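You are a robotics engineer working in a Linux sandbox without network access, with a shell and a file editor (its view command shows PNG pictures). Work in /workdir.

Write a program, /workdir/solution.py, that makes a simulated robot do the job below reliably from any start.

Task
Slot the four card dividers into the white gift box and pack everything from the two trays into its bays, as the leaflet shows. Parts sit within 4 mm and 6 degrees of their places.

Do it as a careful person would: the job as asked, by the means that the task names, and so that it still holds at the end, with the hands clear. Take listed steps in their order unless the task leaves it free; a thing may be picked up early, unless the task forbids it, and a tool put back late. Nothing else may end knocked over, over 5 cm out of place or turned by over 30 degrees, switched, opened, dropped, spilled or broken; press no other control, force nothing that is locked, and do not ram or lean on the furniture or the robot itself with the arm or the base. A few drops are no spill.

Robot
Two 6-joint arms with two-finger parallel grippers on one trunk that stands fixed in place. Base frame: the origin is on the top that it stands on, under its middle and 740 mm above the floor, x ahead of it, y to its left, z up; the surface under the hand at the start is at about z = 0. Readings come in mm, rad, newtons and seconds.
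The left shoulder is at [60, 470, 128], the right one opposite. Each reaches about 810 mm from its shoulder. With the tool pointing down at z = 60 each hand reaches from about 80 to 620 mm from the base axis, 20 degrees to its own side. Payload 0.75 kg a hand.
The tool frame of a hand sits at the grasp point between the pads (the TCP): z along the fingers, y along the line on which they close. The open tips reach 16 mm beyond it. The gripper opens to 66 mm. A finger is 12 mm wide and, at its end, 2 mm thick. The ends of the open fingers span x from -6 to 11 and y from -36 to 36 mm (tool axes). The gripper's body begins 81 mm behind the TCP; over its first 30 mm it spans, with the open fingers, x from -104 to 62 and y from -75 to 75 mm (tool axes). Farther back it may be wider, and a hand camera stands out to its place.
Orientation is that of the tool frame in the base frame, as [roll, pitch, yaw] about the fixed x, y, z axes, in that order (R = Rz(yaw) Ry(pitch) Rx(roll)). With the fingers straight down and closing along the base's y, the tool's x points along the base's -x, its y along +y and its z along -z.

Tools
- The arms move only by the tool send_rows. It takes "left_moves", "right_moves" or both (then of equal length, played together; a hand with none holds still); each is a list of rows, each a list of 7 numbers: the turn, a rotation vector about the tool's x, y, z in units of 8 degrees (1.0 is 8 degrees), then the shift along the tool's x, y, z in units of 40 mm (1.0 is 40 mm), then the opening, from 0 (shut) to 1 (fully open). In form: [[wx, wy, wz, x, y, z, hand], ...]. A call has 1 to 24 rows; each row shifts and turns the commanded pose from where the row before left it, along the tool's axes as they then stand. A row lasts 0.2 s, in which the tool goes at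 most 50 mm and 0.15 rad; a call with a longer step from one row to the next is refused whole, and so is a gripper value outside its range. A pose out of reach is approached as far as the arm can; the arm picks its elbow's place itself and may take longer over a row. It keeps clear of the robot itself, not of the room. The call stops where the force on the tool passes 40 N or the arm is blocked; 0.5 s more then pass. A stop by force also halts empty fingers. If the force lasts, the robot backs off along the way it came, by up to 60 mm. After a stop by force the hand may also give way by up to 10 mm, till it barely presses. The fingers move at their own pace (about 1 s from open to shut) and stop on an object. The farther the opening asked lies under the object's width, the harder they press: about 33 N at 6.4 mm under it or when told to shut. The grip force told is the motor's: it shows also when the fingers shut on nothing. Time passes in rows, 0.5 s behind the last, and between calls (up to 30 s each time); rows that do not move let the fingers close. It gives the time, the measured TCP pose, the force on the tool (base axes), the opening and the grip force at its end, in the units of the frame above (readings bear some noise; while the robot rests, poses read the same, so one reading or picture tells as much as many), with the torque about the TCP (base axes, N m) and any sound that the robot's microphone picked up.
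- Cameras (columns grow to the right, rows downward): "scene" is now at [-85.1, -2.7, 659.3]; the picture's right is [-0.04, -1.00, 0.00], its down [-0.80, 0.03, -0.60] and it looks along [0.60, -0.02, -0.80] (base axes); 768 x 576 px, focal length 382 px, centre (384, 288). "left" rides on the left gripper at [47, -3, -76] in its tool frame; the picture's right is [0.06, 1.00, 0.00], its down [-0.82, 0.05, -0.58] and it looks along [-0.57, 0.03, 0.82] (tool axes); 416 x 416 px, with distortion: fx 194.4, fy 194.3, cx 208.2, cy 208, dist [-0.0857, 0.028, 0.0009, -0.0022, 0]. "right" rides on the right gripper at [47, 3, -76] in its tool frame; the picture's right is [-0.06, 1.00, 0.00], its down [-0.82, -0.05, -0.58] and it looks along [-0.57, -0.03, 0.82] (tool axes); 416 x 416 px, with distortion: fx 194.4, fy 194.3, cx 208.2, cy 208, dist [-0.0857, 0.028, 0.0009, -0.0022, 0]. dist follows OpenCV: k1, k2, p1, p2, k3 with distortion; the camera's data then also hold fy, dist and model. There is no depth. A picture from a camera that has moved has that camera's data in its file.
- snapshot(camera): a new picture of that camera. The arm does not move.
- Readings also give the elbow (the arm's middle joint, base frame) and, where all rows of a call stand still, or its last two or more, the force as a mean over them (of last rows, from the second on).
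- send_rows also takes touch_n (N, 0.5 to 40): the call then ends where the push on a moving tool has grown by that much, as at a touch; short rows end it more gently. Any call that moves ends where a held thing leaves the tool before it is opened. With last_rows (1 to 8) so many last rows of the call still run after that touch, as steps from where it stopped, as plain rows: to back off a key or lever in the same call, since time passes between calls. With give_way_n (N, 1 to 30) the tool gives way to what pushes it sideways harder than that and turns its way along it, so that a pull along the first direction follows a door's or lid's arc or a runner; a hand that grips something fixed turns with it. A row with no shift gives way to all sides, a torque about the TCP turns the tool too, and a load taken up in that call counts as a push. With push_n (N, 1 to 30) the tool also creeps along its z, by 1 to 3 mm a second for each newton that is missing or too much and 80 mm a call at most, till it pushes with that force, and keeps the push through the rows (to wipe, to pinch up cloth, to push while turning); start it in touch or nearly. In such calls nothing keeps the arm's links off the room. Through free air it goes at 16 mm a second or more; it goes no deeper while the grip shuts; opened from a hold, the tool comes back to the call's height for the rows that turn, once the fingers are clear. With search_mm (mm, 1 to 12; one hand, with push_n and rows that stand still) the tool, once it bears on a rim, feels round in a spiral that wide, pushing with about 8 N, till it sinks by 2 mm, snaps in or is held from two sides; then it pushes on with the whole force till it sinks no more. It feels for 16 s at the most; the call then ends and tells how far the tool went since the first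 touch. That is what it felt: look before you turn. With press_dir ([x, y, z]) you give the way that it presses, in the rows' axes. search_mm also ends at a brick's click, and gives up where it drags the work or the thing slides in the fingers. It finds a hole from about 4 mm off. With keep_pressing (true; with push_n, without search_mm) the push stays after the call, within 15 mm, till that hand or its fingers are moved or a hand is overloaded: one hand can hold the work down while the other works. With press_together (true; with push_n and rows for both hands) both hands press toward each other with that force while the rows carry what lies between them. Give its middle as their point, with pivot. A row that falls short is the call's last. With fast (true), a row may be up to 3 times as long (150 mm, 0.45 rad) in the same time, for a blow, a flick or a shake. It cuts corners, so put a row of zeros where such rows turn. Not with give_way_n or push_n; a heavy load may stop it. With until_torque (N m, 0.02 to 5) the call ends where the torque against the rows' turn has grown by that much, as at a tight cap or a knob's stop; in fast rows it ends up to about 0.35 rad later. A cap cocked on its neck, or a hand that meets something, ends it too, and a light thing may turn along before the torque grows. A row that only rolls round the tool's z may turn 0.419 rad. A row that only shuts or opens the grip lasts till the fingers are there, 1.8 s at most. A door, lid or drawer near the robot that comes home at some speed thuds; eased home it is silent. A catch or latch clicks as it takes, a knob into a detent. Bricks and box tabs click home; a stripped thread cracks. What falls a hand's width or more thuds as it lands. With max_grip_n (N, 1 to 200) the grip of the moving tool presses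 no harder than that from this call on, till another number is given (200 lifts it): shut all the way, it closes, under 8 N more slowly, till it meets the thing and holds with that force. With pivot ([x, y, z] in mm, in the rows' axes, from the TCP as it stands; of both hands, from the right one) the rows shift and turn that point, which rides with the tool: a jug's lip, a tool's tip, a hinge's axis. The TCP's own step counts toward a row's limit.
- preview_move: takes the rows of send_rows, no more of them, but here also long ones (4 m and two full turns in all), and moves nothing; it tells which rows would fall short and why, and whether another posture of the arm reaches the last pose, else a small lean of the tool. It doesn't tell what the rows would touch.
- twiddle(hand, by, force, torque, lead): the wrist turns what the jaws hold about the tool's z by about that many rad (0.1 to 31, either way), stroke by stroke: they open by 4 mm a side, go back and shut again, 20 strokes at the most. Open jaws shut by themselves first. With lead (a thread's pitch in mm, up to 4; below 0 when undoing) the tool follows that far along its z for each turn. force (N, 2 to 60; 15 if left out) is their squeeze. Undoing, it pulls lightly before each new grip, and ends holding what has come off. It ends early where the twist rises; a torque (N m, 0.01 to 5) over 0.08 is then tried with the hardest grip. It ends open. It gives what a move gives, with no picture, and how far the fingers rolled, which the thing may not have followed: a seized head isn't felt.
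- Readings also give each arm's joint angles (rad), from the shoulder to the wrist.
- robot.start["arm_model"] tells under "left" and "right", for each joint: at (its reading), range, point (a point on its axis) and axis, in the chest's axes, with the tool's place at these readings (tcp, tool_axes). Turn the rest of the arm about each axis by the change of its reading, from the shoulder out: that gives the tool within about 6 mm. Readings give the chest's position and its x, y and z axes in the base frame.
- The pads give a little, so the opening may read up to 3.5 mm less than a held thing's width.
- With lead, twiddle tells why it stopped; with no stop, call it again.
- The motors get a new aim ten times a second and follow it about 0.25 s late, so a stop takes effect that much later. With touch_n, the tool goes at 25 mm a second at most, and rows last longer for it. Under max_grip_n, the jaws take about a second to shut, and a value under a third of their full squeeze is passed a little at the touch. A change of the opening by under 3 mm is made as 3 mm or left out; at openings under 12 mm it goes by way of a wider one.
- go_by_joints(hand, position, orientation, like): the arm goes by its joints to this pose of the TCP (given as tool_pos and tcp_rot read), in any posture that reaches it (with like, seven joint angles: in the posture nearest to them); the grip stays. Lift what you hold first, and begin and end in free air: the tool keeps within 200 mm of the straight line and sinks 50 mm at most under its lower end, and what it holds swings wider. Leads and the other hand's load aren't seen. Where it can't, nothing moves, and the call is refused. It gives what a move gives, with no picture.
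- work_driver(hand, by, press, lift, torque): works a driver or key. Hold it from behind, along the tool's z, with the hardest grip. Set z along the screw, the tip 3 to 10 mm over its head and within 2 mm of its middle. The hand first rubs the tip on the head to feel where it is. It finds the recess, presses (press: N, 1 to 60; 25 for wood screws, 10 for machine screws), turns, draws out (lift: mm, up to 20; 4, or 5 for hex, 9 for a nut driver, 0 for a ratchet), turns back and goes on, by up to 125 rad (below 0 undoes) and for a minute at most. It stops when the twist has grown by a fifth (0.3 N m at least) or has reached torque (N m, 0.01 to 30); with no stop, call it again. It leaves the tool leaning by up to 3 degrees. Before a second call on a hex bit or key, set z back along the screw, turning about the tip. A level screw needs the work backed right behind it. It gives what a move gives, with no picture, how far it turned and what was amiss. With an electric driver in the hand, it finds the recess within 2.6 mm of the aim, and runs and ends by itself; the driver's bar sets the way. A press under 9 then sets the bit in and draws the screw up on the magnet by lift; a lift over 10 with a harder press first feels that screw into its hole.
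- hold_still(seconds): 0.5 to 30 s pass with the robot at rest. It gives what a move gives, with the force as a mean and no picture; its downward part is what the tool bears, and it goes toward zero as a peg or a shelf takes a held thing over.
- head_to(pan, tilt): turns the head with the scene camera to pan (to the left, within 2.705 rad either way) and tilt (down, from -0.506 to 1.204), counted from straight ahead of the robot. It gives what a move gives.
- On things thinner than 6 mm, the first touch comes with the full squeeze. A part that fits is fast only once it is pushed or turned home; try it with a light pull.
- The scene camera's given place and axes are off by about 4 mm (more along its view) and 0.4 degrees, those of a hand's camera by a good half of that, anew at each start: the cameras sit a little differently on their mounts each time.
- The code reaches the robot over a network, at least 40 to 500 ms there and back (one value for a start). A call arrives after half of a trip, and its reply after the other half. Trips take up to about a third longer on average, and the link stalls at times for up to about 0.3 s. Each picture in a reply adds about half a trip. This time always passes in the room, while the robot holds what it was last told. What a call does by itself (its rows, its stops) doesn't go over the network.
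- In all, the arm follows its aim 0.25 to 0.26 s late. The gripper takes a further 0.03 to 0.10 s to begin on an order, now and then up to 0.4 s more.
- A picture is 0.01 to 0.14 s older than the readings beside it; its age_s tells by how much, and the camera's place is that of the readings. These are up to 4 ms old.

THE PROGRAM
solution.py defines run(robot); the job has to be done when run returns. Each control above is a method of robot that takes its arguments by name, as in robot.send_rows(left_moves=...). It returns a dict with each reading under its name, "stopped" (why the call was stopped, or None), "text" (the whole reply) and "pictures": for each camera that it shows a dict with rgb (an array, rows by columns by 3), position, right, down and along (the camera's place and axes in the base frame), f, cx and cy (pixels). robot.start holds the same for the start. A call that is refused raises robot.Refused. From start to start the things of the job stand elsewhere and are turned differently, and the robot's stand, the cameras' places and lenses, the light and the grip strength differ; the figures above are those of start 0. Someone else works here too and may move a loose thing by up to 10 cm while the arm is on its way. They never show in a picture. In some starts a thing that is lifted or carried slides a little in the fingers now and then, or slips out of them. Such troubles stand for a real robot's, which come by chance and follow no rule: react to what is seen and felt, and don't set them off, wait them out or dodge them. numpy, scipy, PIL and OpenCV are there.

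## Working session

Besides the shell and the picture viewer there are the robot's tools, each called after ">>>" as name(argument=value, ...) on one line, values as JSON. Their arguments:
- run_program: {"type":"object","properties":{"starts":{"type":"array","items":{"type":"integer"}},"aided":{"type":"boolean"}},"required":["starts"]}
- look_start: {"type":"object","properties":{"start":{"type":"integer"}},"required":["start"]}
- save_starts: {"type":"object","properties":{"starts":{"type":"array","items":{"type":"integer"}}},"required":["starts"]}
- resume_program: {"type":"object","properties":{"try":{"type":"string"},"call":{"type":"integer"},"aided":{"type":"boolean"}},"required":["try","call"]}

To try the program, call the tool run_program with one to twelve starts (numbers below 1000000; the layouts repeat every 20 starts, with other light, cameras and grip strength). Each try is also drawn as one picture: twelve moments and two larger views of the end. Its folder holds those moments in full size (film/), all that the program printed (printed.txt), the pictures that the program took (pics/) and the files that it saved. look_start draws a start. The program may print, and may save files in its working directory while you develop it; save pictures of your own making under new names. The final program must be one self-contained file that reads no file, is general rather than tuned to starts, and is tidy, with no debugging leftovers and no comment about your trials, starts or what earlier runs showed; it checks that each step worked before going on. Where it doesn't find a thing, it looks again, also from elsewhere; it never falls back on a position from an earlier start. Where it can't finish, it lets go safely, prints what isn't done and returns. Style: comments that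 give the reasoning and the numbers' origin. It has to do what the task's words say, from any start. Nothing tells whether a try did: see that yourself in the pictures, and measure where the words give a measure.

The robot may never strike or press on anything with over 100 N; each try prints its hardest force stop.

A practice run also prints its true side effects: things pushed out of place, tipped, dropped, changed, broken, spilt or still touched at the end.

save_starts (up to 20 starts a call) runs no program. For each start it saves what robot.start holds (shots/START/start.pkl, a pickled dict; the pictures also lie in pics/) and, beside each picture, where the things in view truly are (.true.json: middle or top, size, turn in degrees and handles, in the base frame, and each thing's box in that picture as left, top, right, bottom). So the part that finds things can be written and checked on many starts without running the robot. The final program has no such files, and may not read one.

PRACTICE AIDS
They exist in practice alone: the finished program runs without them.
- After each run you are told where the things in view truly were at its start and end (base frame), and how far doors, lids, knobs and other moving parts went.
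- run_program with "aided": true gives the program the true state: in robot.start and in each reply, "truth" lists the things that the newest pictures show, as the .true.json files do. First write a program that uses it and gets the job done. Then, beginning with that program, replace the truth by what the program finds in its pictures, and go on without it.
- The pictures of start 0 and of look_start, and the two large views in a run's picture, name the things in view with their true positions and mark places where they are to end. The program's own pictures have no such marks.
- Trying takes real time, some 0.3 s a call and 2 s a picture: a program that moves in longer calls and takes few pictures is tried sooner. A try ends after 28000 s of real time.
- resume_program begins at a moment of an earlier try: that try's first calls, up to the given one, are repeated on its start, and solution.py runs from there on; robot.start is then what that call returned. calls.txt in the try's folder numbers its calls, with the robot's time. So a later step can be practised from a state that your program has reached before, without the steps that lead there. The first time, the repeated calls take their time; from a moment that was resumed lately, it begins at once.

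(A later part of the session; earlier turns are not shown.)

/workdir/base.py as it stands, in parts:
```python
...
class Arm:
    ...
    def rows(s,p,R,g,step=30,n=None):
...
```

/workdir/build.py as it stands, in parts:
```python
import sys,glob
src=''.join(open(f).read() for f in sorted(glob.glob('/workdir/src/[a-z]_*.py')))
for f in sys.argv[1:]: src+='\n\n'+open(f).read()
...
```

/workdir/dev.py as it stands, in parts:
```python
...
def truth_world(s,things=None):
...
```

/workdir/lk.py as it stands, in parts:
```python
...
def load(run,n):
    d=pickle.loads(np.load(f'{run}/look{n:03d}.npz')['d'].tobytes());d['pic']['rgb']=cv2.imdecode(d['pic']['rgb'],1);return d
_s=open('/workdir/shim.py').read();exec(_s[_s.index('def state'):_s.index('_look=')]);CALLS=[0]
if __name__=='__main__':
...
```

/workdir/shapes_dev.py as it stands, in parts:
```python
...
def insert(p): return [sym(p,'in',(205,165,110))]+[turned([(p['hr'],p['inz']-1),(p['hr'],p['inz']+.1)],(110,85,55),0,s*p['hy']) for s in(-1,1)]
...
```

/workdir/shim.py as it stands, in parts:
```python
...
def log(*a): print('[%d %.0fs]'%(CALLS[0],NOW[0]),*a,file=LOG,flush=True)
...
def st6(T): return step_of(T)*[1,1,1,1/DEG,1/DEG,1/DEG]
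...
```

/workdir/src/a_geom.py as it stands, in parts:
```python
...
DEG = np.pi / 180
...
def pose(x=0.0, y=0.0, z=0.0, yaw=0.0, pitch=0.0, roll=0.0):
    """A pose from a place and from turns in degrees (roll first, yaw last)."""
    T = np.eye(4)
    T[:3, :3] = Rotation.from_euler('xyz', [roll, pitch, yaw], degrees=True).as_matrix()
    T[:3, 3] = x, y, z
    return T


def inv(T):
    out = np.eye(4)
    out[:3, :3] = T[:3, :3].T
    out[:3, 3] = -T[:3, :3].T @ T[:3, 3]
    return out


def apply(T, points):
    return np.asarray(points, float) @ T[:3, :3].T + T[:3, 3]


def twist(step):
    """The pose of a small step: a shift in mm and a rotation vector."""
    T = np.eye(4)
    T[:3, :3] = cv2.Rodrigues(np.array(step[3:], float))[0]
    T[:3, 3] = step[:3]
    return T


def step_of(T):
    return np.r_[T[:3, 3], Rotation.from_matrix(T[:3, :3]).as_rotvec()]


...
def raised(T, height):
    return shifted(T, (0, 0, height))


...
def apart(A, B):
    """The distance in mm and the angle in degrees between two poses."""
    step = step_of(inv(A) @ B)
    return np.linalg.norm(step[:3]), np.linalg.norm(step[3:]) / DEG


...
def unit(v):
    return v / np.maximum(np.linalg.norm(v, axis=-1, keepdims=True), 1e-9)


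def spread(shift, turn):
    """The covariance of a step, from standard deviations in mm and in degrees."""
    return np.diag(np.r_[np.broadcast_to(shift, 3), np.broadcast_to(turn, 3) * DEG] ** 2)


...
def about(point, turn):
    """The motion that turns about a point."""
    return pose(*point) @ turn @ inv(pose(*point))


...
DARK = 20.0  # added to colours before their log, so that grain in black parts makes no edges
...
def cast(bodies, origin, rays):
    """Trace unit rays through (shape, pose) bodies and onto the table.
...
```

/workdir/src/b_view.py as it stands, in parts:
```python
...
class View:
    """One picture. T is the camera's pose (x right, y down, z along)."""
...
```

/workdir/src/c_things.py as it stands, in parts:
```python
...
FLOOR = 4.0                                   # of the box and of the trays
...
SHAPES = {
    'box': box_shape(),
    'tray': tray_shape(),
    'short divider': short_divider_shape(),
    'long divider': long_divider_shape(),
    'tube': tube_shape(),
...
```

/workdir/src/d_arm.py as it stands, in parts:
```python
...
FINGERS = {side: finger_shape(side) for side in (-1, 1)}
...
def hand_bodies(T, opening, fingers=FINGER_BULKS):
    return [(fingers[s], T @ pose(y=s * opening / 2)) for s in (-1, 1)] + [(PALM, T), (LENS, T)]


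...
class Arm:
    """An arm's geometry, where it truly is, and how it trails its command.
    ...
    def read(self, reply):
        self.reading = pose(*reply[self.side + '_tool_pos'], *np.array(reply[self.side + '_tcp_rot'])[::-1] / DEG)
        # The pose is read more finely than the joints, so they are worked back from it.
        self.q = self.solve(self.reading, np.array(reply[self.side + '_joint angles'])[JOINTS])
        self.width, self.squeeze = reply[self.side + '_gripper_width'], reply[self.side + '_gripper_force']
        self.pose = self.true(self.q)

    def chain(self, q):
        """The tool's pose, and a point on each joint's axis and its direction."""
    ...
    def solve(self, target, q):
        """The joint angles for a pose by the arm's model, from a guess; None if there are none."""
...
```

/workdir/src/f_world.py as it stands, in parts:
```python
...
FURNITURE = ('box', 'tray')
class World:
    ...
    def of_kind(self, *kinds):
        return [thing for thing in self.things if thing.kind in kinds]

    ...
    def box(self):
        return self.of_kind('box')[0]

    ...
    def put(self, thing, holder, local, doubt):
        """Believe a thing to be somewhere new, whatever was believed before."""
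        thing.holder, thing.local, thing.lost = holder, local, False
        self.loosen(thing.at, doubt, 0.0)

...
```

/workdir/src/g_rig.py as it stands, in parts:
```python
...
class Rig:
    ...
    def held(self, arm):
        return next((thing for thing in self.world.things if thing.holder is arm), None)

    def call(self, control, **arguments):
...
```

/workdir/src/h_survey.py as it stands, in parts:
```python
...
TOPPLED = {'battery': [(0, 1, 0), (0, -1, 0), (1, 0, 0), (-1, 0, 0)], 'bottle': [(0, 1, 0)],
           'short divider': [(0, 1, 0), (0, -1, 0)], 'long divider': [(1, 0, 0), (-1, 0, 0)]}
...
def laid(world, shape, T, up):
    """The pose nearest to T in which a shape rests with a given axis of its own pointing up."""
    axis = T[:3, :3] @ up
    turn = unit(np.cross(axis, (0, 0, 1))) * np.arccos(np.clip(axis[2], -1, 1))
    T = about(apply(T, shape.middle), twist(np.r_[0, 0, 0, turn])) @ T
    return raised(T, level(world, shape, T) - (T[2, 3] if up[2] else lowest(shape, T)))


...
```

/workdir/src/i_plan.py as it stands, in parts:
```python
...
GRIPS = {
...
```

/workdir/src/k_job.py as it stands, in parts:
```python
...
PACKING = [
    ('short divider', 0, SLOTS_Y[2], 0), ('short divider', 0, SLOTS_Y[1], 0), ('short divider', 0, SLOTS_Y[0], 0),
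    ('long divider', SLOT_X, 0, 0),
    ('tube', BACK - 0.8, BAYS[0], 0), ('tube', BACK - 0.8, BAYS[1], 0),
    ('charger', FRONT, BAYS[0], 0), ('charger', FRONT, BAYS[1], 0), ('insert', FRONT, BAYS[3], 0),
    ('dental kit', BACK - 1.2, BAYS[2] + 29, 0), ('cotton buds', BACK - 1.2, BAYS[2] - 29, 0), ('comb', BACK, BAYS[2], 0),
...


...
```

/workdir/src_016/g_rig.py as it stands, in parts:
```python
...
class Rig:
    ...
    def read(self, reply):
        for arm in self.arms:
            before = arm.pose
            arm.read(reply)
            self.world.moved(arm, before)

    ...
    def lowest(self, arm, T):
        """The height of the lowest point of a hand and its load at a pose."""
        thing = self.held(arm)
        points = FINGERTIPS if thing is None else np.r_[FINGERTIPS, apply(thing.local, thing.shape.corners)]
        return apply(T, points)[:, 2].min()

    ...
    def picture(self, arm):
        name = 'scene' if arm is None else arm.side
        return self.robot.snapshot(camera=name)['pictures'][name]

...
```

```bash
# Choosing a hand and a grip
# ----------------------------------------------------------------------------
class Grip:
    """One way to hold a thing: the tool's pose on it, its width there, the squeeze in N, and a cost."""

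    def __init__(self, tool, width, force, cost):
        self.tool, self.width, self.force, self.cost = tool, width, force, cost


def grips(spots, width, force, yaws=(0, 180), cost=0):
    """Grips from above with the fingertips at any of some spots, the best first. Leaning adds reach."""
    return [Grip(pose(*spot, yaw, pitch) @ DOWN @ pose(z=-TIP), width, force, cost + rank + abs(pitch) / 12)
            for (rank, spot), yaw, pitch in itertools.product(enumerate(spots), yaws, (0, -8, -16, -24, 8, 16))]


# The tips go only as deep as a safe hold needs, because the bays leave them little room. Cartons
# and soft things get a light squeeze; the thin dividers feel the full one at the first touch anyway.
CARTON_GRIPS = grips([(0, 0, 9), (-12, 0, 9), (0, 0, 11), (-30, 0, 9), (30, 0, 9)], 27, 8)
GRIPS = {
    'short divider': grips([(0, 0, 20), (-12, 0, 20)], 3, 200),
    'long divider': grips([(0, 0, 20), (0, 14, 20), (0, 56, 20)], 3, 200, (90, -90)),
    'tube': grips([(-24, 0, 7.5), (-24, 0, 9.5)], 23.5, 10),
    'charger': grips([(0, 0, 16), (-12, 0, 16), (12, 0, 16)], 33, 15),
    'insert': grips([(0, 0, 16)], 3, 15),  # by the web between its holes: it is too wide for the hand
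    'dental kit': CARTON_GRIPS, 'comb': CARTON_GRIPS, 'cotton buds': CARTON_GRIPS,
    'cable': grips([(0, 0, 6), (0, 0, 9)], 38, 10),
    'tea': grips([(0, 0, 21)], 38, 8) + grips([(0, 0, 21)], 54, 8, (90, -90), 6),
    'towel': grips([(0, 0, 8), (-12, 0, 8), (0, 0, 10), (-26, 0, 8), (26, 0, 8)], 41, 8),
    'battery': grips([(0, 0, 50), (-15, 0, 50), (15, 0, 50)], 28, 30),
    'bottle': grips([(0, 0, 68)], 20, 25, range(0, 360, 30)),
}
LET_GO = 4.0  # the fingers open this much wider than a thing to let go of it
SNUG = ('short divider', 'long divider', 'insert', 'bottle')  # these have about 1 mm of play in their places


def room(world, thing, T, opening):
    """The gap between a hand at a pose and all but the thing that it handles."""
    hand = hand_bodies(T, opening)
    return gap(hand, world.bodies(thing), min(6.0, *(lowest(*body) for body in hand)))


def reaches(arm, T, rise, spare=1.0):
    """Whether a hand gets to a pose and to one above it, its wrist unwound. Plans keep some reach spare."""
    return abs(yaw_of(T @ DOWN)) < 120 - 5 * spare and all(
        arm.stretch(X) < 591 - 7 * spare and arm.joints_for(X, margin=0.1 + 0.1 * spare) is not None
        for X in (raised(T, rise), T))


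def release_height(world, thing, T, opening, most):
    """How far above a pose the hand has to stay for its fingers to be clear; None if over `most`."""
    def clear(height):
        return room(world, thing, raised(T, height), opening) > 1.0

    low, high = 0.0, most
    if not clear(high):
        return None
    if clear(low):
        return low
    while high - low > 1:
        middle = (low + high) / 2
        low, high = (low, middle) if clear(middle) else (middle, high)
    return high


def tippings(thing):
    """A thing's poses when tipped up about an edge of its underside, the slightest first, with a cost."""
    shape, options = thing.shape, []
    # Half of the angle at which the thing would topple, and no more than the slope of a finger's back.
    most = np.minimum(20, np.arctan2(shape.high[:2], shape.middle[2]) / DEG / 2) * (thing.kind not in SNUG)
    for roll, pitch in itertools.product(range(-20, 21, 4), range(-15, 16, 5)):
        if abs(pitch) <= most[0] and abs(roll) <= most[1]:
            X = about((np.sign(pitch) * shape.high[0], -np.sign(roll) * shape.high[1]), pose(pitch=pitch, roll=roll))
            X = raised(X, shape.low[2] - lowest(shape, X))
            options.append(((apply(X, shape.middle)[2] - shape.middle[2]) / 2 + (abs(roll) + abs(pitch)) / 8, X))
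    return sorted(options, key=lambda item: item[0])


def landing(world, arm, thing, grip, T, limit, spare=1.0):
    """The pose, relative to its place T, in which a thing is best let go, and a cost.

    The fingers are wedges, too thick for the gaps beside most things. Leaning away from a wall
    makes room for them, and a thing that already rests on one edge sinks flat without wandering.
    The cost is the free fall that remains, in mm, and a little for the tipping.
    """
    others, best = world.bodies(thing), (limit, None)
    for cost, X in tippings(thing):
        # A thing that falls while tipped lands on a corner, so there the fall counts for more.
        tool, weight = T @ X @ grip.tool, 1 + cost / 10
        if cost > best[0] - 1:
            break
        height = release_height(world, thing, tool, grip.width + LET_GO, (best[0] - cost) / weight)
        if height is not None and reaches(arm, raised(tool, height), RIM + 8 - height, spare) and (
                tilt_of(X) < 1 or all(gap([(thing.shape, raised(T @ X, height + more))], others, 1.0) > 0.5
                                      for more in (1, 12, 24, 36))):
            best = cost + weight * height, inv(T) @ raised(T @ X, height)
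    return best


def best_grip(world, thing, start, goal):
    """The cheapest way to take a thing from one pose to another: (cost, arm, grip), or None."""
    best = None
    for grip, arm in itertools.product(sorted(GRIPS[thing.kind], key=lambda grip: grip.cost), world.arms):
        ends = start @ grip.tool, goal @ grip.tool
        total = grip.cost + abs(yaw_of(ends[1] @ DOWN)) / 200 + sum(max(0, arm.stretch(T) - 540) for T in ends) / 40
        if ((not best or total < best[0]) and reaches(arm, ends[0], 50) and reaches(arm, ends[1], RIM + 8)
                and room(world, thing, ends[0], grip.width + 6) > 1):
            fall, release = landing(world, arm, thing, grip, goal, 4 * (best[0] - total) if best else 55)
            if release is not None:
                best = total + fall / 4, arm, grip
    return best


def stopovers(world, thing):
    """Where one hand can leave a thing for the other: a divider in a free slot, the rest on the table."""
    if thing.kind.endswith('divider'):
        places = [Place(world.box, pose(0, y, FLOOR)) for y in SLOTS_Y if thing.kind == 'short divider']
    else:
        places = [Place(None, pose(x, y, 0, yaw)) for x in (125, 95) for y in (0, 90, -90) for yaw in (0, 90)]
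    return [place for place in places if apart(place.pose, thing.pose)[0] > 15
            and gap([(thing.shape, raised(place.pose, 1))], world.bodies(thing), 30) > (0.3 if place.holder else 20)]


def route(world, thing, goal):
    """The next leg of a thing's way to a place: the arm, the grip, and where it is put down."""
    direct = best_grip(world, thing, thing.pose, goal.pose)
    if direct:
        return direct[1], direct[2], goal
    legs = []
    for place in stopovers(world, thing):
        first = best_grip(world, thing, thing.pose, place.pose)
        second = first and best_grip(world, thing, place.pose, goal.pose)
        if second:
            legs.append((first[0] + second[0], first[1], first[2], place))
    if not legs:
        raise Trouble('no hand can take the %s to its place' % thing.kind)
    return min(legs, key=lambda leg: leg[0])[1:]
E
cat > src/j_skills.py <<'E'


# ----------------------------------------------------------------------------
# Taking and putting
# ----------------------------------------------------------------------------
def holds(arm, thing):
    """The pads give a little, so the opening reads somewhat less than the thing's width."""
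    return max(thing.grip.width - 6, 0.6) < arm.width < thing.grip.width + 4


def check_hold(arm, thing):
    if not holds(arm, thing):
        raise Trouble('the %s is not in the hand' % thing.kind)


def seat_in_hand(world, arm, thing, grip):
    """The pads centre a thing and turn it parallel to them; along them it stays as it lay."""
    world.hand_over(thing, arm)
    world.loosen(thing.at, seen_from(thing.local, np.eye(4), spread((0.3, 3, 0.3), (2, 0.3, 3))))
    squared = [1, 3, 5]
    noise = spread(0.3, (0.4, 0, 0.3) if thing.kind.endswith('divider') else 1.0)[squared][:, squared]
    world.learn((adjoint(thing.local) @ world.block(thing.at))[squared], -step_of(thing.local @ grip.tool)[squared], noise)


def take(rig, arm, thing, grip):
    """Come down on a thing in stages, making sure at each that it is still there, and lift it."""
    world, planned = rig.world, thing.pose

    def tool(height=0.0):
        return raised(thing.pose @ grip.tool, height)

    def check(least):
        rig.follow(arm, thing, resting(thing.shape, thing.pose, 8, 6, 1, 1))
        if thing.disagrees(least) or apart(thing.pose, planned)[0] > 6 or (
                isinstance(thing.holder, Thing) and thing.holder.points > 150 and thing.holder.match < 0.35):
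            raise Trouble('the %s is not where it was' % thing.kind)

    rig.travel(arm, tool(50))
    check(0.28)
    # The insert's holes leave the fingers less room than is seen from outside.
    extras = (10,) if thing.kind == 'insert' else (24, 18, 12)
    extra = next((extra for extra in extras if room(world, thing, tool(), min(OPEN, grip.width + extra)) > 2), 6)
    top = apply(thing.pose, thing.shape.corners)[:, 2].max()
    rig.move(arm, [rig.above(arm, tool(), top + 6)], pace=15)
    rig.fingers(arm, grip.width + extra)
    check(0.25)
    if rig.creep(arm, tool(), 8) > 2.5:
        raise Trouble('the fingers met something above the %s' % thing.kind)
    check(0.15)
    thing.grip = grip
    rig.fingers(arm, 0, grip.force)
    check_hold(arm, thing)
    seat_in_hand(world, arm, thing, grip)
    start = arm.pose
    rig.move(arm, [raised(start, 15)], pace=4)
    rig.move(arm, [raised(start, 50)], pace=15)
    check_hold(arm, thing)


def watch_point(rig, arm, thing, T):
    """The pose of the free hand from which it sees most of a thing that the other holds at T."""
    world, free = rig.world, rig.other(arm)
    working = hand_bodies(T, arm.width) + hand_bodies(raised(T, 60), arm.width)
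    bodies = [(thing.shape, T @ thing.local)] + world.bodies(thing) + working[:4]
    view, best = View(rig.robot.start['pictures'][free.side]), (0, None)
    for yaw, pitch in itertools.product((30, 60, 90), (-25, -45)):
        for distance in range(220, 460, 30):
            X = viewpoint(free, apply(T @ thing.local, thing.shape.middle), -free.sign * yaw, pitch, distance)
            hand = hand_bodies(X, OPEN)
            if reaches(free, X, 0) and apply(X, FINGERTIPS)[:, 2].min() > 105 and gap(hand, working, 30) >= 30:
                view.T = X @ free.mount
                best = max(best, (len(Outline(view, bodies + hand, [0]).uv), X), key=lambda item: item[0])
                break
    return best[1]


# The stops on the way down into the box: the height of the thing's underside, and the sideways miss
# that is allowed there. A strict stop lies just above each edge that a thing could catch on (the rim
# at 62, ribs and dividers at 40, the insert at 34, the notches at 22), and a mere check 8 mm below it.
ANY = 99.0
SNUG_STOPS = [(68, 2.0), (57, ANY), (52, ANY), (43.5, 0.8), (32, ANY)]
STOPS = {'short divider': SNUG_STOPS, 'long divider': SNUG_STOPS + [(25.5, 1.2), (14, ANY)], 'insert': SNUG_STOPS,
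         'bottle': [(72, 2.0), (50, ANY), (37.5, 0.8), (26, ANY)]}
LOOSE_STOPS = [(72, 2.0), (44, 1.5)]
# A divider is only 2 mm shorter than the box is wide. Turned a little, it passes the rim with 7 mm to
# spare, and the walls centre it as it is turned back. The insert passes the rim 3 mm off the wall.
ENTRIES = {'short divider': pose(yaw=15), 'long divider': pose(yaw=12), 'insert': pose(y=3)}


class Delivery:
    """Lowering the held thing to a place and letting go of it."""

    def __init__(self, rig, arm, place):
        self.rig, self.world, self.arm, self.place = rig, rig.world, arm, place
        self.thing, self.cameras = rig.held(arm), [arm]
        self.snug = self.thing.kind in SNUG and place.holder is not None
        self.entry = ENTRIES.get(self.thing.kind, pose()) if self.snug else pose()
        if np.linalg.norm(self.entry[:3, 3]) == 0 and yaw_of(place.pose @ inv(self.thing.local) @ DOWN) > 0:
            self.entry = inv(self.entry)  # of the two ways to turn, the one that unwinds the wrist
        self.plan()

    def plan(self):
        """Choose the pose in which to let go, for the thing as it now sits in the fingers."""
        thing = self.thing
        self.seat = thing.local
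        grip = Grip(inv(self.seat), thing.grip.width, thing.grip.force, 0)
        self.release = landing(self.world, self.arm, thing, grip, self.place.pose, 75, spare=0)[1]
        if self.release is None:
            raise Trouble('there is no room for the %s' % thing.kind)

    def bottom(self):
        return lowest(self.thing.shape, self.place.pose @ self.release)

    def aim(self, height):
        """The tool's pose for a height of the thing's underside."""
        entry = between(pose(), self.entry, np.clip((height - 52) / 5, 0, 1))
        return raised(self.place.pose @ entry @ self.release, height - self.bottom()) @ inv(self.thing.local)

    def slide_since(self, seat):
        corners = self.thing.shape.corners
        return np.linalg.norm(apply(self.thing.local, corners) - apply(seat, corners), axis=1).max()

    def inspect(self):
        """Look at the thing and its place. The box is light and may have been nudged."""
        world, thing = self.world, self.thing
        check_hold(self.arm, thing)
        world.loosen(thing.at, in_fingers(thing, 0.4, 0.7))
        world.loosen(world.box.at, spread((0.5, 0.5, 0), (0, 0, 0.2)))
        for camera in self.cameras:
            self.rig.follow(camera, thing, in_fingers(thing, 6, 6))
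            if self.place.holder and world.box.points > 150 and world.box.match < 0.3:
                raise Trouble('the box is not where it was')

    def miss(self, height):
        """The largest sideways offset of the thing's corners from where they should be."""
        corners = apply(self.thing.local, self.thing.shape.corners)
        return np.abs((apply(self.arm.pose, corners) - apply(self.aim(height), corners)) @ self.place.pose[:3, :2]).max()

    def approach(self):
        """Bring the thing over its place. For a snug fit, the free hand's camera watches from the side."""
        rig, arm = self.rig, self.arm
        rig.travel(arm, within_reach(arm, self.aim(98 if self.place.holder else self.bottom() + 30)))
        watch = watch_point(rig, arm, self.thing, self.aim(40)) if self.snug else None
        if watch is not None:
            rig.travel(rig.other(arm), watch)
            self.cameras.append(rig.other(arm))
        self.world.loosen(self.thing.at, in_fingers(self.thing, 1, 1))
        self.inspect()
        if self.slide_since(self.seat) > 2:
            self.plan()

    def lower(self):
        """Go from stop to stop. After a miss, rise a little and come down again; after a catch, go back."""
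        stops = STOPS.get(self.thing.kind, LOOSE_STOPS) if self.place.holder else [(self.bottom() + 14, ANY)]
        last = (self.bottom() + 0.5, ANY if self.snug or not self.place.holder else 1.2)
        stops = [stop for stop in stops if stop[0] > last[0] + 6] + [last]
        at, misses = 0, 0
        for _ in range(len(stops) + 10):
            (height, play), seat = stops[at], self.thing.local
            self.rig.creep(self.arm, self.aim(height), 5 if self.snug else 8)
            self.inspect()
            if self.thing.middle[2] - apply(self.aim(height) @ self.thing.local, self.thing.shape.middle)[2] > 2.5 or (
                    self.slide_since(seat) > 4):
                at = max(0, at - 1)
            elif self.miss(height) > play * (1 + misses / 4):
                misses += 1
            elif at + 1 < len(stops):
                at, misses = at + 1, 0
                continue
            else:
                return
            self.rig.move(self.arm, [within_reach(self.arm, self.aim(stops[at][0] + 8.5))], pace=4)
        raise Trouble('the %s does not go into its place' % self.thing.kind)

    def let_go(self):
        """Open a little, draw the fingers out, and see where the thing has come to rest."""
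        rig, world, arm, thing = self.rig, self.world, self.arm, self.thing
        rig.fingers(arm, thing.grip.width + LET_GO + (2 if thing.grip.width < 10 else 0))
        doubt = resting(thing.shape, self.place.pose, *((0.8, 0.5, 1, 0.6) if self.snug else (2, 2, 0.5, 1)))
        world.put(thing, self.place.holder, self.place.local, doubt)
        start = arm.pose
        rig.move(arm, [raised(start, 20)], pace=5)
        rig.move(arm, [rig.above(arm, raised(start, 45), RIM + 35)], pace=20)
        rig.fingers(arm, OPEN)
        for other in world.known(thing):
            if other.holder is world.box and other.kind not in SNUG and gap([thing.body], [other.body], 6) < 6:
                world.loosen(other.at, resting(other.shape, other.pose, 1, 0.7))
        for camera in self.cameras:
            rig.follow(camera, thing, 9 * doubt)

    def run(self):
        self.approach()
        self.lower()
        self.let_go()


def carry(rig, thing, goal):
    """One leg of a thing's way to its goal. If it sits badly in the hand, it is put down for a new grip."""
    world, place = rig.world, goal
    if thing.holder not in rig.arms:
        arm, grip, place = route(world, thing, goal)
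        rig.park(rig.other(arm))
        take(rig, arm, thing, grip)
    for place in [place] + stopovers(world, thing):
        try:
            delivery = Delivery(rig, thing.holder, place)
        except Trouble:
            continue
        return delivery.run()
    raise Trouble('there is no room to put the %s down' % thing.kind)


def withdraw(rig):
    """After a trouble: note what has slipped from the fingers, and lift both hands clear."""
    for arm in rig.arms:
        thing = rig.held(arm)
        if thing is not None and not holds(arm, thing):
            rig.world.hand_over(thing, None)
            thing, thing.lost = None, True
        if thing is None and 0.6 < arm.width < OPEN - 2:
            rig.fingers(arm, max(arm.opening, arm.width + LET_GO))
        rig.move(arm, [rig.above(arm, arm.pose, CLEAR)], pace=10)
        if thing is None and arm.opening < OPEN:
            rig.fingers(arm, OPEN)
E
cat > src/k_job.py <<'E'


# ----------------------------------------------------------------------------
# The job
# ----------------------------------------------------------------------------
BACK, FRONT = 33.25, -60.75           # the middles of the bays behind and before the long divider
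BAYS = (104.9, 57.8, -11.25, -92.65)  # and from left to right
# The leaflet's steps in their order, with the places in the box. Within a step, what stands by a wall goes first.
PACKING = [
    ('short divider', 0, SLOTS_Y[2], 0), ('short divider', 0, SLOTS_Y[1], 0), ('short divider', 0, SLOTS_Y[0], 0),
    ('long divider', SLOT_X, 0, 0),
    ('tube', BACK - 0.8, BAYS[0], 0), ('tube', BACK - 0.8, BAYS[1], 0),
    ('charger', FRONT, BAYS[0], 0), ('charger', FRONT, BAYS[1], 0), ('insert', FRONT, BAYS[3], 0),
    ('dental kit', BACK - 1.2, BAYS[2] + 29, 0), ('cotton buds', BACK - 1.2, BAYS[2] - 29, 0), ('comb', BACK, BAYS[2], 0),
    ('cable', FRONT, BAYS[2] + 21.25, 0), ('tea', FRONT, BAYS[2] - 21.25, 0),
    ('towel', BACK, BAYS[2] + 21, 16.5), ('towel', BACK, BAYS[2] - 21, 16.5),
    ('battery', BACK, BAYS[3] - 15.5, 0), ('battery', BACK, BAYS[3] + 16.5, 0),
    ('bottle', FRONT, BAYS[3] - 16.1, 0), ('bottle', FRONT, BAYS[3] + 16.1, 0),
]


def place_for(world, kind, x, y, z):
    """A bottle goes into the insert's hole, wherever the insert has come to stand."""
    if kind == 'bottle':
        return Place(world.of_kind('insert')[0], pose(0, y - BAYS[3]))
    return Place(world.box, pose(x, y, FLOOR + z))


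def lies_within(thing, place, distance, angle):
    T = inv(place.pose) @ thing.pose
    turn = tilt_of(T) if thing.shape.is_round else apart(pose(), T)[1]
    return turn < angle and np.linalg.norm(apply(T, thing.shape.middle) - thing.shape.middle) < distance


def pack(rig, thing, place):
    """Bring a thing to its place. After any trouble, take stock again and go on from how things then stand."""
    trouble = None
    for _ in range(10):
        try:
            if trouble:
                withdraw(rig)
                review(rig)
            trouble = None
            if thing.holder not in rig.arms and lies_within(thing, place, 8, 12):
                return
            carry(rig, thing, place)
        except Trouble as news:
            trouble = news
    raise trouble or Trouble('the %s does not stay in its place' % thing.kind)


def pack_step(rig, step, packed):
    """Pack the nearest thing that is left of a step's kind."""
    world, kind = rig.world, step[0]
    place = place_for(world, *step)
    left = [thing for thing in world.of_kind(kind) if thing not in packed]
    if not left:
        raise Trouble('no %s was found' % kind)
    thing = min(left, key=lambda thing: apart(thing.pose, world.box.pose)[0])
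    pack(rig, thing, place)
    packed[thing] = place


def finish(rig):
    """Put down what is still held, and take the hands away."""
    withdraw(rig)
    for arm in rig.arms:
        thing = rig.held(arm)
        if thing is not None:
            T = pose(125, arm.sign * 90)
            rig.travel(arm, raised(T, 20) @ inv(thing.local))
            rig.creep(arm, T @ inv(thing.local))
            rig.fingers(arm, OPEN)
            rig.world.hand_over(thing, None)
        rig.park(arm)


def run(robot):
    rig, packed = Rig(robot), {}
    try:
        take_stock(rig)
        for step in PACKING:
            pack_step(rig, step, packed)
    except Trouble as trouble:
        print('Stopped: %s. Not packed: %s.' % (trouble, ', '.join(step[0] for step in PACKING[len(packed):])))
    try:
        finish(rig)
    except Trouble as trouble:
        print('The hands could not be taken away: %s.' % trouble)
    for thing, place in packed.items():
        if not lies_within(thing, place, 4, 6):
            print('The %s does not seem to sit exactly in its place.' % thing.kind)
E
cat > shim.py <<'E'
# ---- development shim
import pickle, time, traceback, functools
np.set_printoptions(precision=1, suppress=True, linewidth=200)
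LOG=open('log.txt','w');CALLS=[0];NOW=[0.0];LOOKS=[];TRUTH=[None];RIG=[None]
def log(*a): print('[%d %.0fs]'%(CALLS[0],NOW[0]),*a,file=LOG,flush=True)
class Counting:
    def __init__(s,r): s.r=r;s.start=r.start;s.Refused=r.Refused
    def __getattr__(s,n):
        f=getattr(s.r,n)
        def g(**k):
            CALLS[0]+=1;r=f(**k);NOW[0]=r.get('t',NOW[0])
            if n=='snapshot': TRUTH[0]=r.get('truth')
            if n!='snapshot' and not r.get('stopped') is None: log('STOPPED',r['stopped'])
            if r.get('heard'): log('SOUND',r['heard'])
            return r
        return g
def state(w,full=False):
    d=dict(arms=[{k:(v.copy() if hasattr(v,'copy') else v) for k,v in vars(a).items()} for a in w.arms],head=w.head.copy(),
      things=[dict({k:v for k,v in vars(t).items() if k not in('shape','holder')},grip=t.grip and dict(vars(t.grip)),holder=None if t.holder is None else t.holder.side if isinstance(t.holder,Arm) else w.things.index(t.holder)) for t in w.things],
      tints={None if k is None else k.side:v for k,v in w.tints.items()},calls=CALLS[0])
    d['doubt']=w.doubt.copy() if full else np.zeros(0)
    return d
def restore(d):
    w=World.__new__(World);w.arms=[]
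    for v in d['arms']:
        a=Arm.__new__(Arm);vars(a).update({k:(x.copy() if hasattr(x,'copy') else x) for k,x in v.items()});w.arms.append(a)
    side={a.side:a for a in w.arms};w.head=d['head'];w.doubt=d['doubt'].copy();w.things=[]
    for v in d['things']:
        t=Thing(v['kind'],v['at']);vars(t).update(v);w.things.append(t)
        if t.grip: t.grip=Grip(**t.grip)
    for t in w.things: t.holder=side[t.holder] if isinstance(t.holder,str) else None if t.holder is None else w.things[t.holder]
    w.tints={side.get(k):v for k,v in d['tints'].items()}
    return w
def st6(T): return step_of(T)*[1,1,1,1/DEG,1/DEG,1/DEG]
_look=World.look;_agree=agreement;LAST={}
def agreement(view,outline,fit,number):
    if len(set(outline.body))>1: LAST.update(uv=outline.uv,fit=fit)
    return _agree(view,outline,fit,number)
def look(self,picture,arm,*a,**k):
    before=state(self,True);c0=self.camera(arm)[0].copy();v=_look(self,picture,arm,*a,**k);n=len(LOOKS);LOOKS.append(0)
    log('look',n,arm.side if arm else 'scene','fit %.2f innov %.1f %.2f'%(v.fit,*apart(c0,v.T)),' '.join('%s:%.2f'%(t.kind[:5],t.match) for t in self.things if t.disagrees(0.4 if t.kind in FURNITURE else 0.25)))
    pic=dict(picture,rgb=cv2.imencode('.png',np.asarray(picture['rgb']))[1])
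    np.savez_compressed('look%03d.npz'%n,d=np.frombuffer(pickle.dumps(dict(before=before,after=state(self),pic=pic,arm=arm.side if arm else None,uv=LAST.get('uv'),fit=LAST.get('fit'),truth=TRUTH[0])),np.uint8))
    return v
World.look=look
NAMES={'box':'white gift box','insert':'bottle insert','bottle':'gift bottle','battery':'spare battery','charger':'travel charger','tube':'cream gift tube','cable':'coiled cable','tea':'tea carton'}
def true_off(w,thing):
    """true middle and believed middle in the box frame"""
    tr=TRUTH[0]
    if not tr: return ''
    tr=tr['things'] if isinstance(tr,dict) else tr
    c=[t for t in tr if t['name']==NAMES.get(thing.kind,thing.kind)];b=[t for t in tr if t['name']=='white gift box']
    if not c: return ''
    t=min(c,key=lambda t:np.linalg.norm(t['centre']-thing.middle));B=w.box.pose
    sh=(b[0]['centre']-w.box.middle)*[1,1,0] if b else 0
    return 'TRUE %s yaw %d tilt %d est %s'%(apply(inv(B),t['centre']-sh),(t['yaw']+(0 if thing.kind=='short divider' else 90)-yaw_of(B)+90)%180-90,t['tilt'],apply(inv(B),thing.middle))
def wrap(owner,name,before=None,after=None):
    f=getattr(owner,name) if owner else globals()[name]
    @functools.wraps(f)
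    def g(*a,**k):
        s=before(*a,**k) if before else None
        r=f(*a,**k)
        if after: after(r,s,*a,**k)
        return r
    setattr(owner,name,g) if owner else globals().update({name:g})
_ti=Trouble.__init__
Trouble.__init__=lambda s,m:(log('TROUBLE',m),_ti(s,m))[1]
wrap(World,'chase',lambda w,v,t,d:(t.pose,t.match),lambda r,s,w,v,t,d:r and log('CHASED',t.kind,'from %.2f by'%s[1],st6(inv(s[0])@t.pose)))
wrap(Rig,'follow',None,lambda r,s,rig,a,t,d:log(' follow',t.kind[:5],'%.2f/%d'%(t.match,t.points),*(['on %.2f/%d'%(t.holder.match,t.holder.points)] if isinstance(t.holder,Thing) else ['box %.2f/%d'%(rig.world.box.match,rig.world.box.points)]),true_off(rig.world,t)))
wrap(None,'seek',lambda w,v,t,*a:(t.pose,t.match),lambda r,s,w,v,t,*a:log('SEEK',t.kind,'%.2f'%s[1],r,st6(inv(s[0])@t.pose),t.middle))
wrap(None,'take',lambda rig,a,t,g:log('== take',t.kind,a.side,t.middle,'grip',g.tool[:3,3],Rotation.from_matrix((g.tool@DOWN)[:3,:3]).as_euler('xyz',degrees=True)))
wrap(None,'seat_in_hand',lambda w,a,t,g:log('gripped',a.width,a.squeeze,st6(inv(t.pose@g.tool)@a.pose)))
wrap(Delivery,'plan',None,lambda r,s,d:log('release',st6(d.release),'bottom %.1f'%d.bottom(),'at',d.place.local[:3,3]))
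def _insp(r,s,d):
    z=lowest(*d.thing.body);log('inspect z %.1f'%z,'off',st6(inv(d.aim(z)@d.thing.local)@d.thing.pose),'miss %.1f'%d.miss(z),'slid %.1f'%d.slide_since(s),'inhand',st6(d.thing.local@d.thing.grip.tool)[[0,2,4]])
wrap(Delivery,'inspect',lambda d:d.thing.local,_insp)
wrap(Delivery,'let_go',None,lambda r,s,d:log('PLACED',d.thing.kind,'%.2f/%d'%(d.thing.match,d.thing.points),st6(inv(d.place.pose)@d.thing.pose)))
def _fing(r,s,rig,arm,opening,force=None):
    t=rig.held(arm)
    if TRUTH[0] and t and opening>0: rig.picture(arm);log(' opened',true_off(rig.world,t))
wrap(Rig,'fingers',None,_fing)
def _cp(rig,step,packed):
    n=PACKING.index(step);pickle.dump((state(rig.world,True),[rig.world.things.index(t) for t in packed]),open('cp%02d.pkl'%n,'wb'));log('CHECKPOINT',n)
wrap(None,'pack_step',_cp)
def _fin(r,s,rig):
    w=rig.world;rig.look(None)
    for t in w.things:
        if t.rides_on(w.box): log('FINAL',t.kind,st6(inv(w.box.pose)@t.pose),'%.2f'%t.match)
    pickle.dump(state(w,True),open('final.pkl','wb'))
wrap(None,'finish',None,_fin)
_run=run
def run(robot): _run(Counting(robot))
E
python3 build.py shim.py && cat t19.py | head -30
```

```text
from dev import *
ims=[]
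for f in sys.argv[1:]:
    d=pickle.load(open(f+'/park.pkl','rb'));s=int(f.split('start')[1])%20
    w=World(d['start']);t0=time.time()
    for a in w.arms: a.read(d['r'])
    find_furniture(w,d['pic']);find_kit(w,d['pic'],None,140,12)
    W=truth_world(s);out=[]
    for t in w.things:
        T=min((T for k,T in W if k==t.kind),key=lambda T:apart(T,t.pose)[0]);e=apart(T,t.pose)
        out.append('%s %.2f/%.2f%s'%(t.kind[:4],getattr(t,'score',0),t.match,' BAD %.0f %.0f'%e if e[0]>14 or (e[1]>4 and t.kind!='bottle') else ''))
    print(s,'%.1fs'%(time.time()-t0),'missing',missing(w),' '.join(out))
    v=w.look(d['pic'],None);ims.append(overlay(v,v.outline,v.fit,2,crop=(100,190,680,400)))
save(ims[:3],1)
```

>>> run_program(starts=[2,1], aided=true)

```text
start 2: the program crashed; ended at 10 s after 5 calls; force stops 0; side effects: none; picture: runs/017_start2/film.png
truly, at the start (base frame, mm): white gift box middle [323.0, -42.0, 31.0], turned -90.0 degrees; short divider middle [433.0, 265.0, 22.0], turned -87.0 degrees; short divider middle [401.0, 263.0, 22.0], turned -87.0 degrees; short divider middle [369.0, 261.0, 22.0], turned -87.0 degrees; long divider middle [465.0, 266.0, 22.0], turned -87.0 degrees; bottle insert middle [255.0, 168.0, 19.0], turned -87.0 degrees; gift bottle middle [252.0, -422.0, 46.0], turned -91.0 degrees; gift bottle middle [251.0, -482.0, 46.0], turned -91.0 degrees; spare battery middle [272.0, 365.0, 36.0], turned -87.0 degrees; travel charger middle [313.0, 251.0, 16.0], turned -87.0 degrees; cream gift tube middle [425.0, -272.0, 18.0], turned -91.0 degrees; spare battery middle [275.0, 307.0, 36.0], turned -87.0 degrees; travel charger middle [249.0, 248.0, 16.0], turned -87.0 degrees; cream gift tube middle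 [424.0, -336.0, 18.0], turned -91.0 degrees; coiled cable middle [321.0, 171.0, 13.0], turned 3.0 degrees; tea carton middle [323.0, -453.0, 19.0], turned -1.0 degrees
truly, at the end (base frame, mm): white gift box middle [323.0, -42.0, 31.0], turned -90.0 degrees; short divider middle [433.0, 265.0, 22.0], turned -87.0 degrees; short divider middle [401.0, 263.0, 22.0], turned -87.0 degrees; short divider middle [369.0, 261.0, 22.0], turned -87.0 degrees; long divider middle [465.0, 266.0, 22.0], turned -87.0 degrees; bottle insert middle [255.0, 168.0, 19.0], turned -87.0 degrees; gift bottle middle [252.0, -422.0, 46.0], turned -91.0 degrees; gift bottle middle [251.0, -482.0, 46.0], turned -91.0 degrees; spare battery middle [272.0, 365.0, 36.0], turned -87.0 degrees; travel charger middle [313.0, 251.0, 16.0], turned -87.0 degrees; cream gift tube middle [425.0, -272.0, 18.0], turned -91.0 degrees; spare battery middle [275.0, 307.0, 36.0], turned -87.0 degrees; travel charger middle [249.0, 248.0, 16.0], turned -87.0 degrees; cream gift tube middle [424.0, -336.0, 18.0], turned -91.0 degrees; coiled cable middle [321.0, 171.0, 13.0], turned 3.0 degrees; tea carton middle [323.0, -453.0, 19.0], turned -1.0 degrees
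Traceback (most recent call last):
  File "solution.py", line 1892, in run
    def run(robot): _run(Counting(robot))
                    ~~~~^^^^^^^^^^^^^^^^^
  File "solution.py", line 1787, in run
    take_stock(rig)
    ~~~~~~~~~~^^^^^
  File "solution.py", line 1293, in take_stock
    picture = rig.picture(None)
  File "solution.py", line 1168, in picture
    return self.call('snapshot', camera=name)['pictures'][name]
           ~~~~~~~~~^^^^^^^^^^^^^^^^^^^^^^^^^
  File "solution.py", line 1096, in call
    arm.read(reply)
    ~~~~~~~~^^^^^^^
  File "solution.py", line 596, in read
    self.reading = pose(*reply[self.side + '_tool_pos'], *np.array(reply[self.side + '_tcp_rot'])[::-1] / DEG)
                         ~~~~~^^^^^^^^^^^^^^^^^^^^^^^^^
KeyError: 'left_tool_pos'

start 1: the program crashed; ended at 9 s after 5 calls; force stops 0; side effects: none; picture: runs/017_start1/film.png
truly, at the start (base frame, mm): white gift box middle [342.0, -49.0, 31.0], turned -92.0 degrees; short divider middle [439.0, 248.0, 22.0], turned -91.0 degrees; short divider middle [407.0, 248.0, 22.0], turned -91.0 degrees; short divider middle [375.0, 249.0, 22.0], turned -91.0 degrees; long divider middle [471.0, 247.0, 22.0], turned -91.0 degrees; bottle insert middle [255.0, 164.0, 19.0], turned -91.0 degrees; gift bottle middle [251.0, -383.0, 46.0], turned -92.0 degrees; gift bottle middle [250.0, -443.0, 46.0], turned -92.0 degrees; spare battery middle [285.0, 359.0, 36.0], turned -91.0 degrees; travel charger middle [318.0, 242.0, 16.0], turned -91.0 degrees; cream gift tube middle [426.0, -235.0, 18.0], turned -92.0 degrees; spare battery middle [284.0, 301.0, 36.0], turned -91.0 degrees; travel charger middle [254.0, 244.0, 16.0], turned -91.0 degrees; cream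 gift tube middle [425.0, -299.0, 18.0], turned -92.0 degrees; coiled cable middle [321.0, 162.0, 13.0], turned -1.0 degrees; tea carton middle [323.0, -415.0, 19.0], turned -2.0 degrees
truly, at the end (base frame, mm): white gift box middle [342.0, -49.0, 31.0], turned -92.0 degrees; short divider middle [439.0, 248.0, 22.0], turned -91.0 degrees; short divider middle [407.0, 248.0, 22.0], turned -91.0 degrees; short divider middle [375.0, 249.0, 22.0], turned -91.0 degrees; long divider middle [471.0, 247.0, 22.0], turned -91.0 degrees; bottle insert middle [255.0, 164.0, 19.0], turned -91.0 degrees; gift bottle middle [251.0, -383.0, 46.0], turned -92.0 degrees; gift bottle middle [250.0, -443.0, 46.0], turned -92.0 degrees; spare battery middle [285.0, 359.0, 36.0], turned -91.0 degrees; travel charger middle [318.0, 242.0, 16.0], turned -91.0 degrees; cream gift tube middle [426.0, -235.0, 18.0], turned -92.0 degrees; spare battery middle [284.0, 301.0, 36.0], turned -91.0 degrees; travel charger middle [254.0, 244.0, 16.0], turned -91.0 degrees; cream gift tube middle [425.0, -299.0, 18.0], turned -92.0 degrees; coiled cable middle [321.0, 162.0, 13.0], turned -1.0 degrees; tea carton middle [323.0, -415.0, 19.0], turned -2.0 degrees
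Traceback (most recent call last):
  File "solution.py", line 1892, in run
    def run(robot): _run(Counting(robot))
                    ~~~~^^^^^^^^^^^^^^^^^
  File "solution.py", line 1787, in run
    take_stock(rig)
    ~~~~~~~~~~^^^^^
  File "solution.py", line 1293, in take_stock
    picture = rig.picture(None)
  File "solution.py", line 1168, in picture
    return self.call('snapshot', camera=name)['pictures'][name]
           ~~~~~~~~~^^^^^^^^^^^^^^^^^^^^^^^^^
  File "solution.py", line 1096, in call
    arm.read(reply)
    ~~~~~~~~^^^^^^^
  File "solution.py", line 596, in read
    self.reading = pose(*reply[self.side + '_tool_pos'], *np.array(reply[self.side + '_tcp_rot'])[::-1] / DEG)
                         ~~~~~^^^^^^^^^^^^^^^^^^^^^^^^^
KeyError: 'left_tool_pos'
```

```bash
cd /workdir && python3 - <<'E'
def sub(f,a,b):
    s=open(f).read(); assert s.count(a)==1,(f,a,s.count(a)); open(f,'w').write(s.replace(a,b))
sub('src/g_rig.py',"self.call('snapshot', camera=name)","self.robot.snapshot(camera=name)")
E
cat > fake.py <<'E'
"""fake.py start [first last] [event...] : physics-free robot, for logic tests. events: k:move:dx:dy:yaw k:slip k:topple k:box:dx:dy:yaw k:tray:dx:dy:yaw"""
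import sys,os,pickle,json,glob,time
S=int(sys.argv[1]);first,last=map(int,sys.argv[2:4]);events=[a.split(':') for a in sys.argv[4:]]
d=f'/workdir/runs/fake_start{S}';os.system(f'rm -rf {d};mkdir -p {d}');os.chdir(d)
src=''.join(open(f).read() for f in sorted(glob.glob('/workdir/src/[a-z]_*.py')))+'\n\n'+open('/workdir/shim.py').read();open('all.py','w').write(src)
exec(compile(src,d+'/all.py','exec'))
_d=open('/workdir/dev.py').read();_N=NAMES;exec(_d[_d.index('NAMES='):]);W0=truth_world(S);NAMES=_N
class Fake:
    class Refused(Exception): pass
    def __init__(s):
        s.start=pickle.load(open(f'/workdir/shots/{S}/start.pkl','rb'));s.arms={k:Arm(k,s.start,0) for k in('left','right')};s.W=W0;s.t=0;s.rays={};s.held={}
        for a in s.arms.values(): a.cmd=a.reading;a.aim=a.q.copy()
        s.box=[w for w in s.W if w[0]=='box'][0];used=[]
        for k,x,y,z in PACKING[:first]:
            w=min((w for w in s.W if w[0]==k and not any(w is u for u in used)),key=lambda w:apart(w[1],s.box[1])[0]);used.append(w)
        s.pre=list(zip(used,PACKING))
    def reply(s,stopped=None):
        r=dict(stopped=stopped,t=s.t,text='')
        for k,a in s.arms.items():
            a.pose=T=a.chain(a.q)[0];r.update({k+'_tool_pos':T[:3,3].tolist(),k+'_tcp_rot':Rotation.from_matrix(T[:3,:3]).as_euler('xyz').tolist(),k+'_joint angles':np.insert(a.q,2,0).tolist(),k+'_gripper_width':a.width,k+'_gripper_force':10})
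            if k in s.held: s.held[k][0][1]=T@s.held[k][1]
        return r
    def go(s,a):
        aim=a.solve(a.cmd,a.aim)
        if aim is None: print('FAKE: no ik');return
        a.aim=aim;a.q=np.clip(a.q,aim-a.sag-a.stick,aim-a.sag+a.stick)
    def go_by_joints(s,hand,position,orientation,like):
        a=s.arms[hand];a.cmd=pose(*position,*np.array(orientation)[::-1]/DEG);s.go(a);return s.reply()
    def settle(s,w,up=None):
        sh=SHAPES[w[0]];ups=[(0,0,1)]+TOPPLED.get(w[0],[])
        up=up or max(ups,key=lambda u:(w[1][:3,:3]@u)[2]);m=apply(w[1],sh.middle)
        on=[v for v in s.W if v[0] in FURNITURE and (np.abs(apply(inv(v[1]),m))<SHAPES[v[0]].high)[:2].all()]
        G=type('G',(),{'ground':lambda _,p:on[0] if on else None})()
        w[1]=raised(laid(G,sh,w[1],up),16.5 if w[0]=='towel' and on and on[0][0]=='box' else 0)
    def event(s,a,k):
        for e in events:
            if int(e[0])!=STEP[0]: continue
            if e[1] in('move','tray') and not s.held and a.pose[2,3]<130 and a.width>30:
                w=min((w for w in s.W if w[0] not in FURNITURE),key=lambda w:np.linalg.norm(w[1][:2,3]-a.pose[:2,3]))
            elif e[1]=='box' and k in s.held and np.linalg.norm(a.pose[:2,3]-s.box[1][:2,3])<170: w=s.box
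            elif e[1] in('slip','topple') and k in s.held and lowest(SHAPES[s.held[k][0][0]],s.held[k][0][1])>25:
                w=s.held.pop(k)[0];a.width=0;s.settle(w,TOPPLED[w[0]][0] if e[1]=='topple' else None)
                if len(e)>2: w[1]=pose(float(e[2]),float(e[3]))@about(apply(w[1],SHAPES[w[0]].middle),pose(yaw=float(e[4])))@w[1];s.settle(w)
                events.remove(e);log('EVENT',e);return 'the held thing left the tool'
            elif e[1]=='slide' and k in s.held and a.pose[2,3]>120:
                s.held[k]=(s.held[k][0],pose(float(e[2]),0,float(e[3]),0,float(e[4]))@s.held[k][1]);events.remove(e);log('EVENT',e);return
            else: continue
            if e[1]=='tray': w=min((v for v in s.W if v[0]=='tray'),key=lambda v:apart(v[1],w[1])[0])
            M=pose(float(e[2]),float(e[3]))@about(w[1][:3,3],pose(yaw=float(e[4])));T=w[1]
            for v in s.W:
                if v is w or (w[0] in FURNITURE and v[1][2,3]<30 and (np.abs(apply(inv(T),v[1][:3,3]))<SHAPES[w[0]].high)[:2].all()): v[1]=M@v[1]
            if w[0] not in FURNITURE: s.settle(w)
            events.remove(e);log('EVENT',e);return
    def send_rows(s,max_grip_n=None,**k):
        (k,rows),=k.items();k=k.split('_')[0];a=s.arms[k];assert 1<=len(rows)<=24
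        for r in rows:
            assert np.linalg.norm(r[3:6])*40<=50 and np.linalg.norm(r[:3])*8*DEG<=0.15 and 0<=r[6]<=1
            a.cmd=a.cmd@twist(np.r_[np.array(r[3:6])*40,np.array(r[:3])*8*DEG]);s.go(a);s.t+=0.2
        s.reply();o=rows[-1][6]*66
        if k in s.held:
            if o>a.width+1: s.settle(s.held.pop(k)[0]);a.width=o
        elif o==0 and a.width>0:
            a.width=0
            for w in s.W:
                for g in GRIPS.get(w[0],[]):
                    e=step_of(inv(w[1]@g.tool)@a.pose)
                    if k not in s.held and np.linalg.norm(e[:3])<5 and (np.linalg.norm(e[3:])<0.1 or w[0]=='bottle'): s.held[k]=(w,inv(a.pose)@w[1]);a.width=g.width-0.7
        else: a.width=o
        return s.reply(s.event(a,k))
    def snapshot(s,camera):
        p=dict(s.start['pictures'][camera]);v=View(p);h,w=v.rgb.shape[:2]
        if camera not in s.rays:
            uv=np.stack(np.meshgrid(np.arange(w),np.arange(h)),-1).reshape(-1,1,2).astype(float);K=np.array([[v.f[0],0,v.centre[0]],[0,v.f[1],v.centre[1]],[0,0,1]])
            s.rays[camera]=unit(np.c_[cv2.undistortPoints(uv,K,v.dist)[:,0],np.ones(h*w)])
        T=v.T if camera=='scene' else s.arms[camera].pose@s.arms[camera].mount
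        B=[(SHAPES[k],X) for k,X in s.W]+[b for a in s.arms.values() for b in hand_bodies(a.pose,a.width,FINGERS)[:2]]
        p['rgb']=cv2.GaussianBlur(np.clip(np.exp(cast(B,T[:3,3],s.rays[camera]@T[:3,:3].T)[2])-DARK,0,255).reshape(h,w,3),(0,0),0.7).astype(np.uint8)
        return dict(pictures={camera:p})
R=Fake();STEP=[-1];_ps=pack_step
def pack_step(rig,step,packed):
    n=PACKING.index(step)
    if n<first:
        w=R.pre[n][0];t=min(rig.world.of_kind(w[0]),key=lambda t:apart(t.pose,w[1])[0]);pl=place_for(rig.world,*step)
        w[1]=R.box[1]@pose(step[1],step[2],FLOOR+step[3]);rig.world.put(t,pl.holder,pl.local,spread(0.5,0.3));packed[t]=pl
    elif n<last: STEP[0]=n;_ps(rig,step,packed)
t0=time.time();run(R);print('took %.0f s'%(time.time()-t0),'calls',CALLS[0],'looks',len(LOOKS),'events left',events)
print([(k,st6(inv(R.box[1])@T)[[0,1,2,5]]) for k,T in R.W if k not in FURNITURE and np.abs(apply(inv(R.box[1]),T[:3,3])).max()<125][-(last-first):] if 0 else '')
E
export OMP_NUM_THREADS=1 OPENBLAS_NUM_THREADS=1; (timeout 560 python3 fake.py 2 0 6 0:tray:10:-14:3 1:slide:5:3:4 4:move:-10:20:20 > f2.txt 2>&1 &) ; timeout 560 python3 fake.py 1 14 20 14:slip 15:box:-30:20:8 > f1.txt 2>&1; sleep 5; tail -8 f1.txt f2.txt; grep -h "TROUBLE\|EVENT\|SEEK\|PLACED\|CHASED" runs/fake_start[12]/log.txt | cut -c1-150
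```

```text
[51 62s] EVENT ['14', 'slip']
[51 63s] TROUBLE the right arm was stopped: the held thing left the tool
[33 44s] EVENT ['0', 'tray', '10', '-14', '3']
[34 47s] CHASED short divider from 0.00 by [13.2 10.4  0.   1.5  0.1  3.1]
[34 47s] TROUBLE the short divider is not where it was
[38 53s] SEEK tray 0.15 True [  8.4 -14.5   0.   -0.    0.1   3.1] [361.8 246.5   5.5]
[38 53s] SEEK short divider 0.06 True [ 32.   83.8  -0.5 -91.5   2.2  -2.3] [495.3 219.7   5.5]
[38 53s] TROUBLE no hand can take the short divider to its place
[41 54s] TROUBLE no hand can take the short divider to its place
[44 55s] TROUBLE no hand can take the short divider to its place
[47 57s] TROUBLE no hand can take the short divider to its place
[50 58s] TROUBLE no hand can take the short divider to its place
[53 59s] TROUBLE no hand can take the short divider to its place
[56 60s] TROUBLE no hand can take the short divider to its place
[59 61s] TROUBLE no hand can take the short divider to its place
[62 63s] TROUBLE no hand can take the short divider to its placetail: option used in invalid context -- 8
```

```bash
cd /workdir && tail -n 6 f1.txt; tail -n 3 f2.txt | cut -c1-200
```

```text
    withdraw(rig)
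    ~~~~~~~~^^^^^
  File "/workdir/runs/fake_start1/all.py", line 1701, in withdraw
    thing, thing.lost = None, True
           ^^^^^^^^^^
AttributeError: 'NoneType' object has no attribute 'lost' and no __dict__ for setting new attributes
Stopped: no hand can take the short divider to its place. Not packed: short divider, short divider, short divider, long divider, tube, tube, charger, charger, insert, dental kit, cotton buds, comb, ca
took 23 s calls 65 looks 29 events left [['1', 'slide', '5', '3', '4'], ['4', 'move', '-10', '20', '20']]
```

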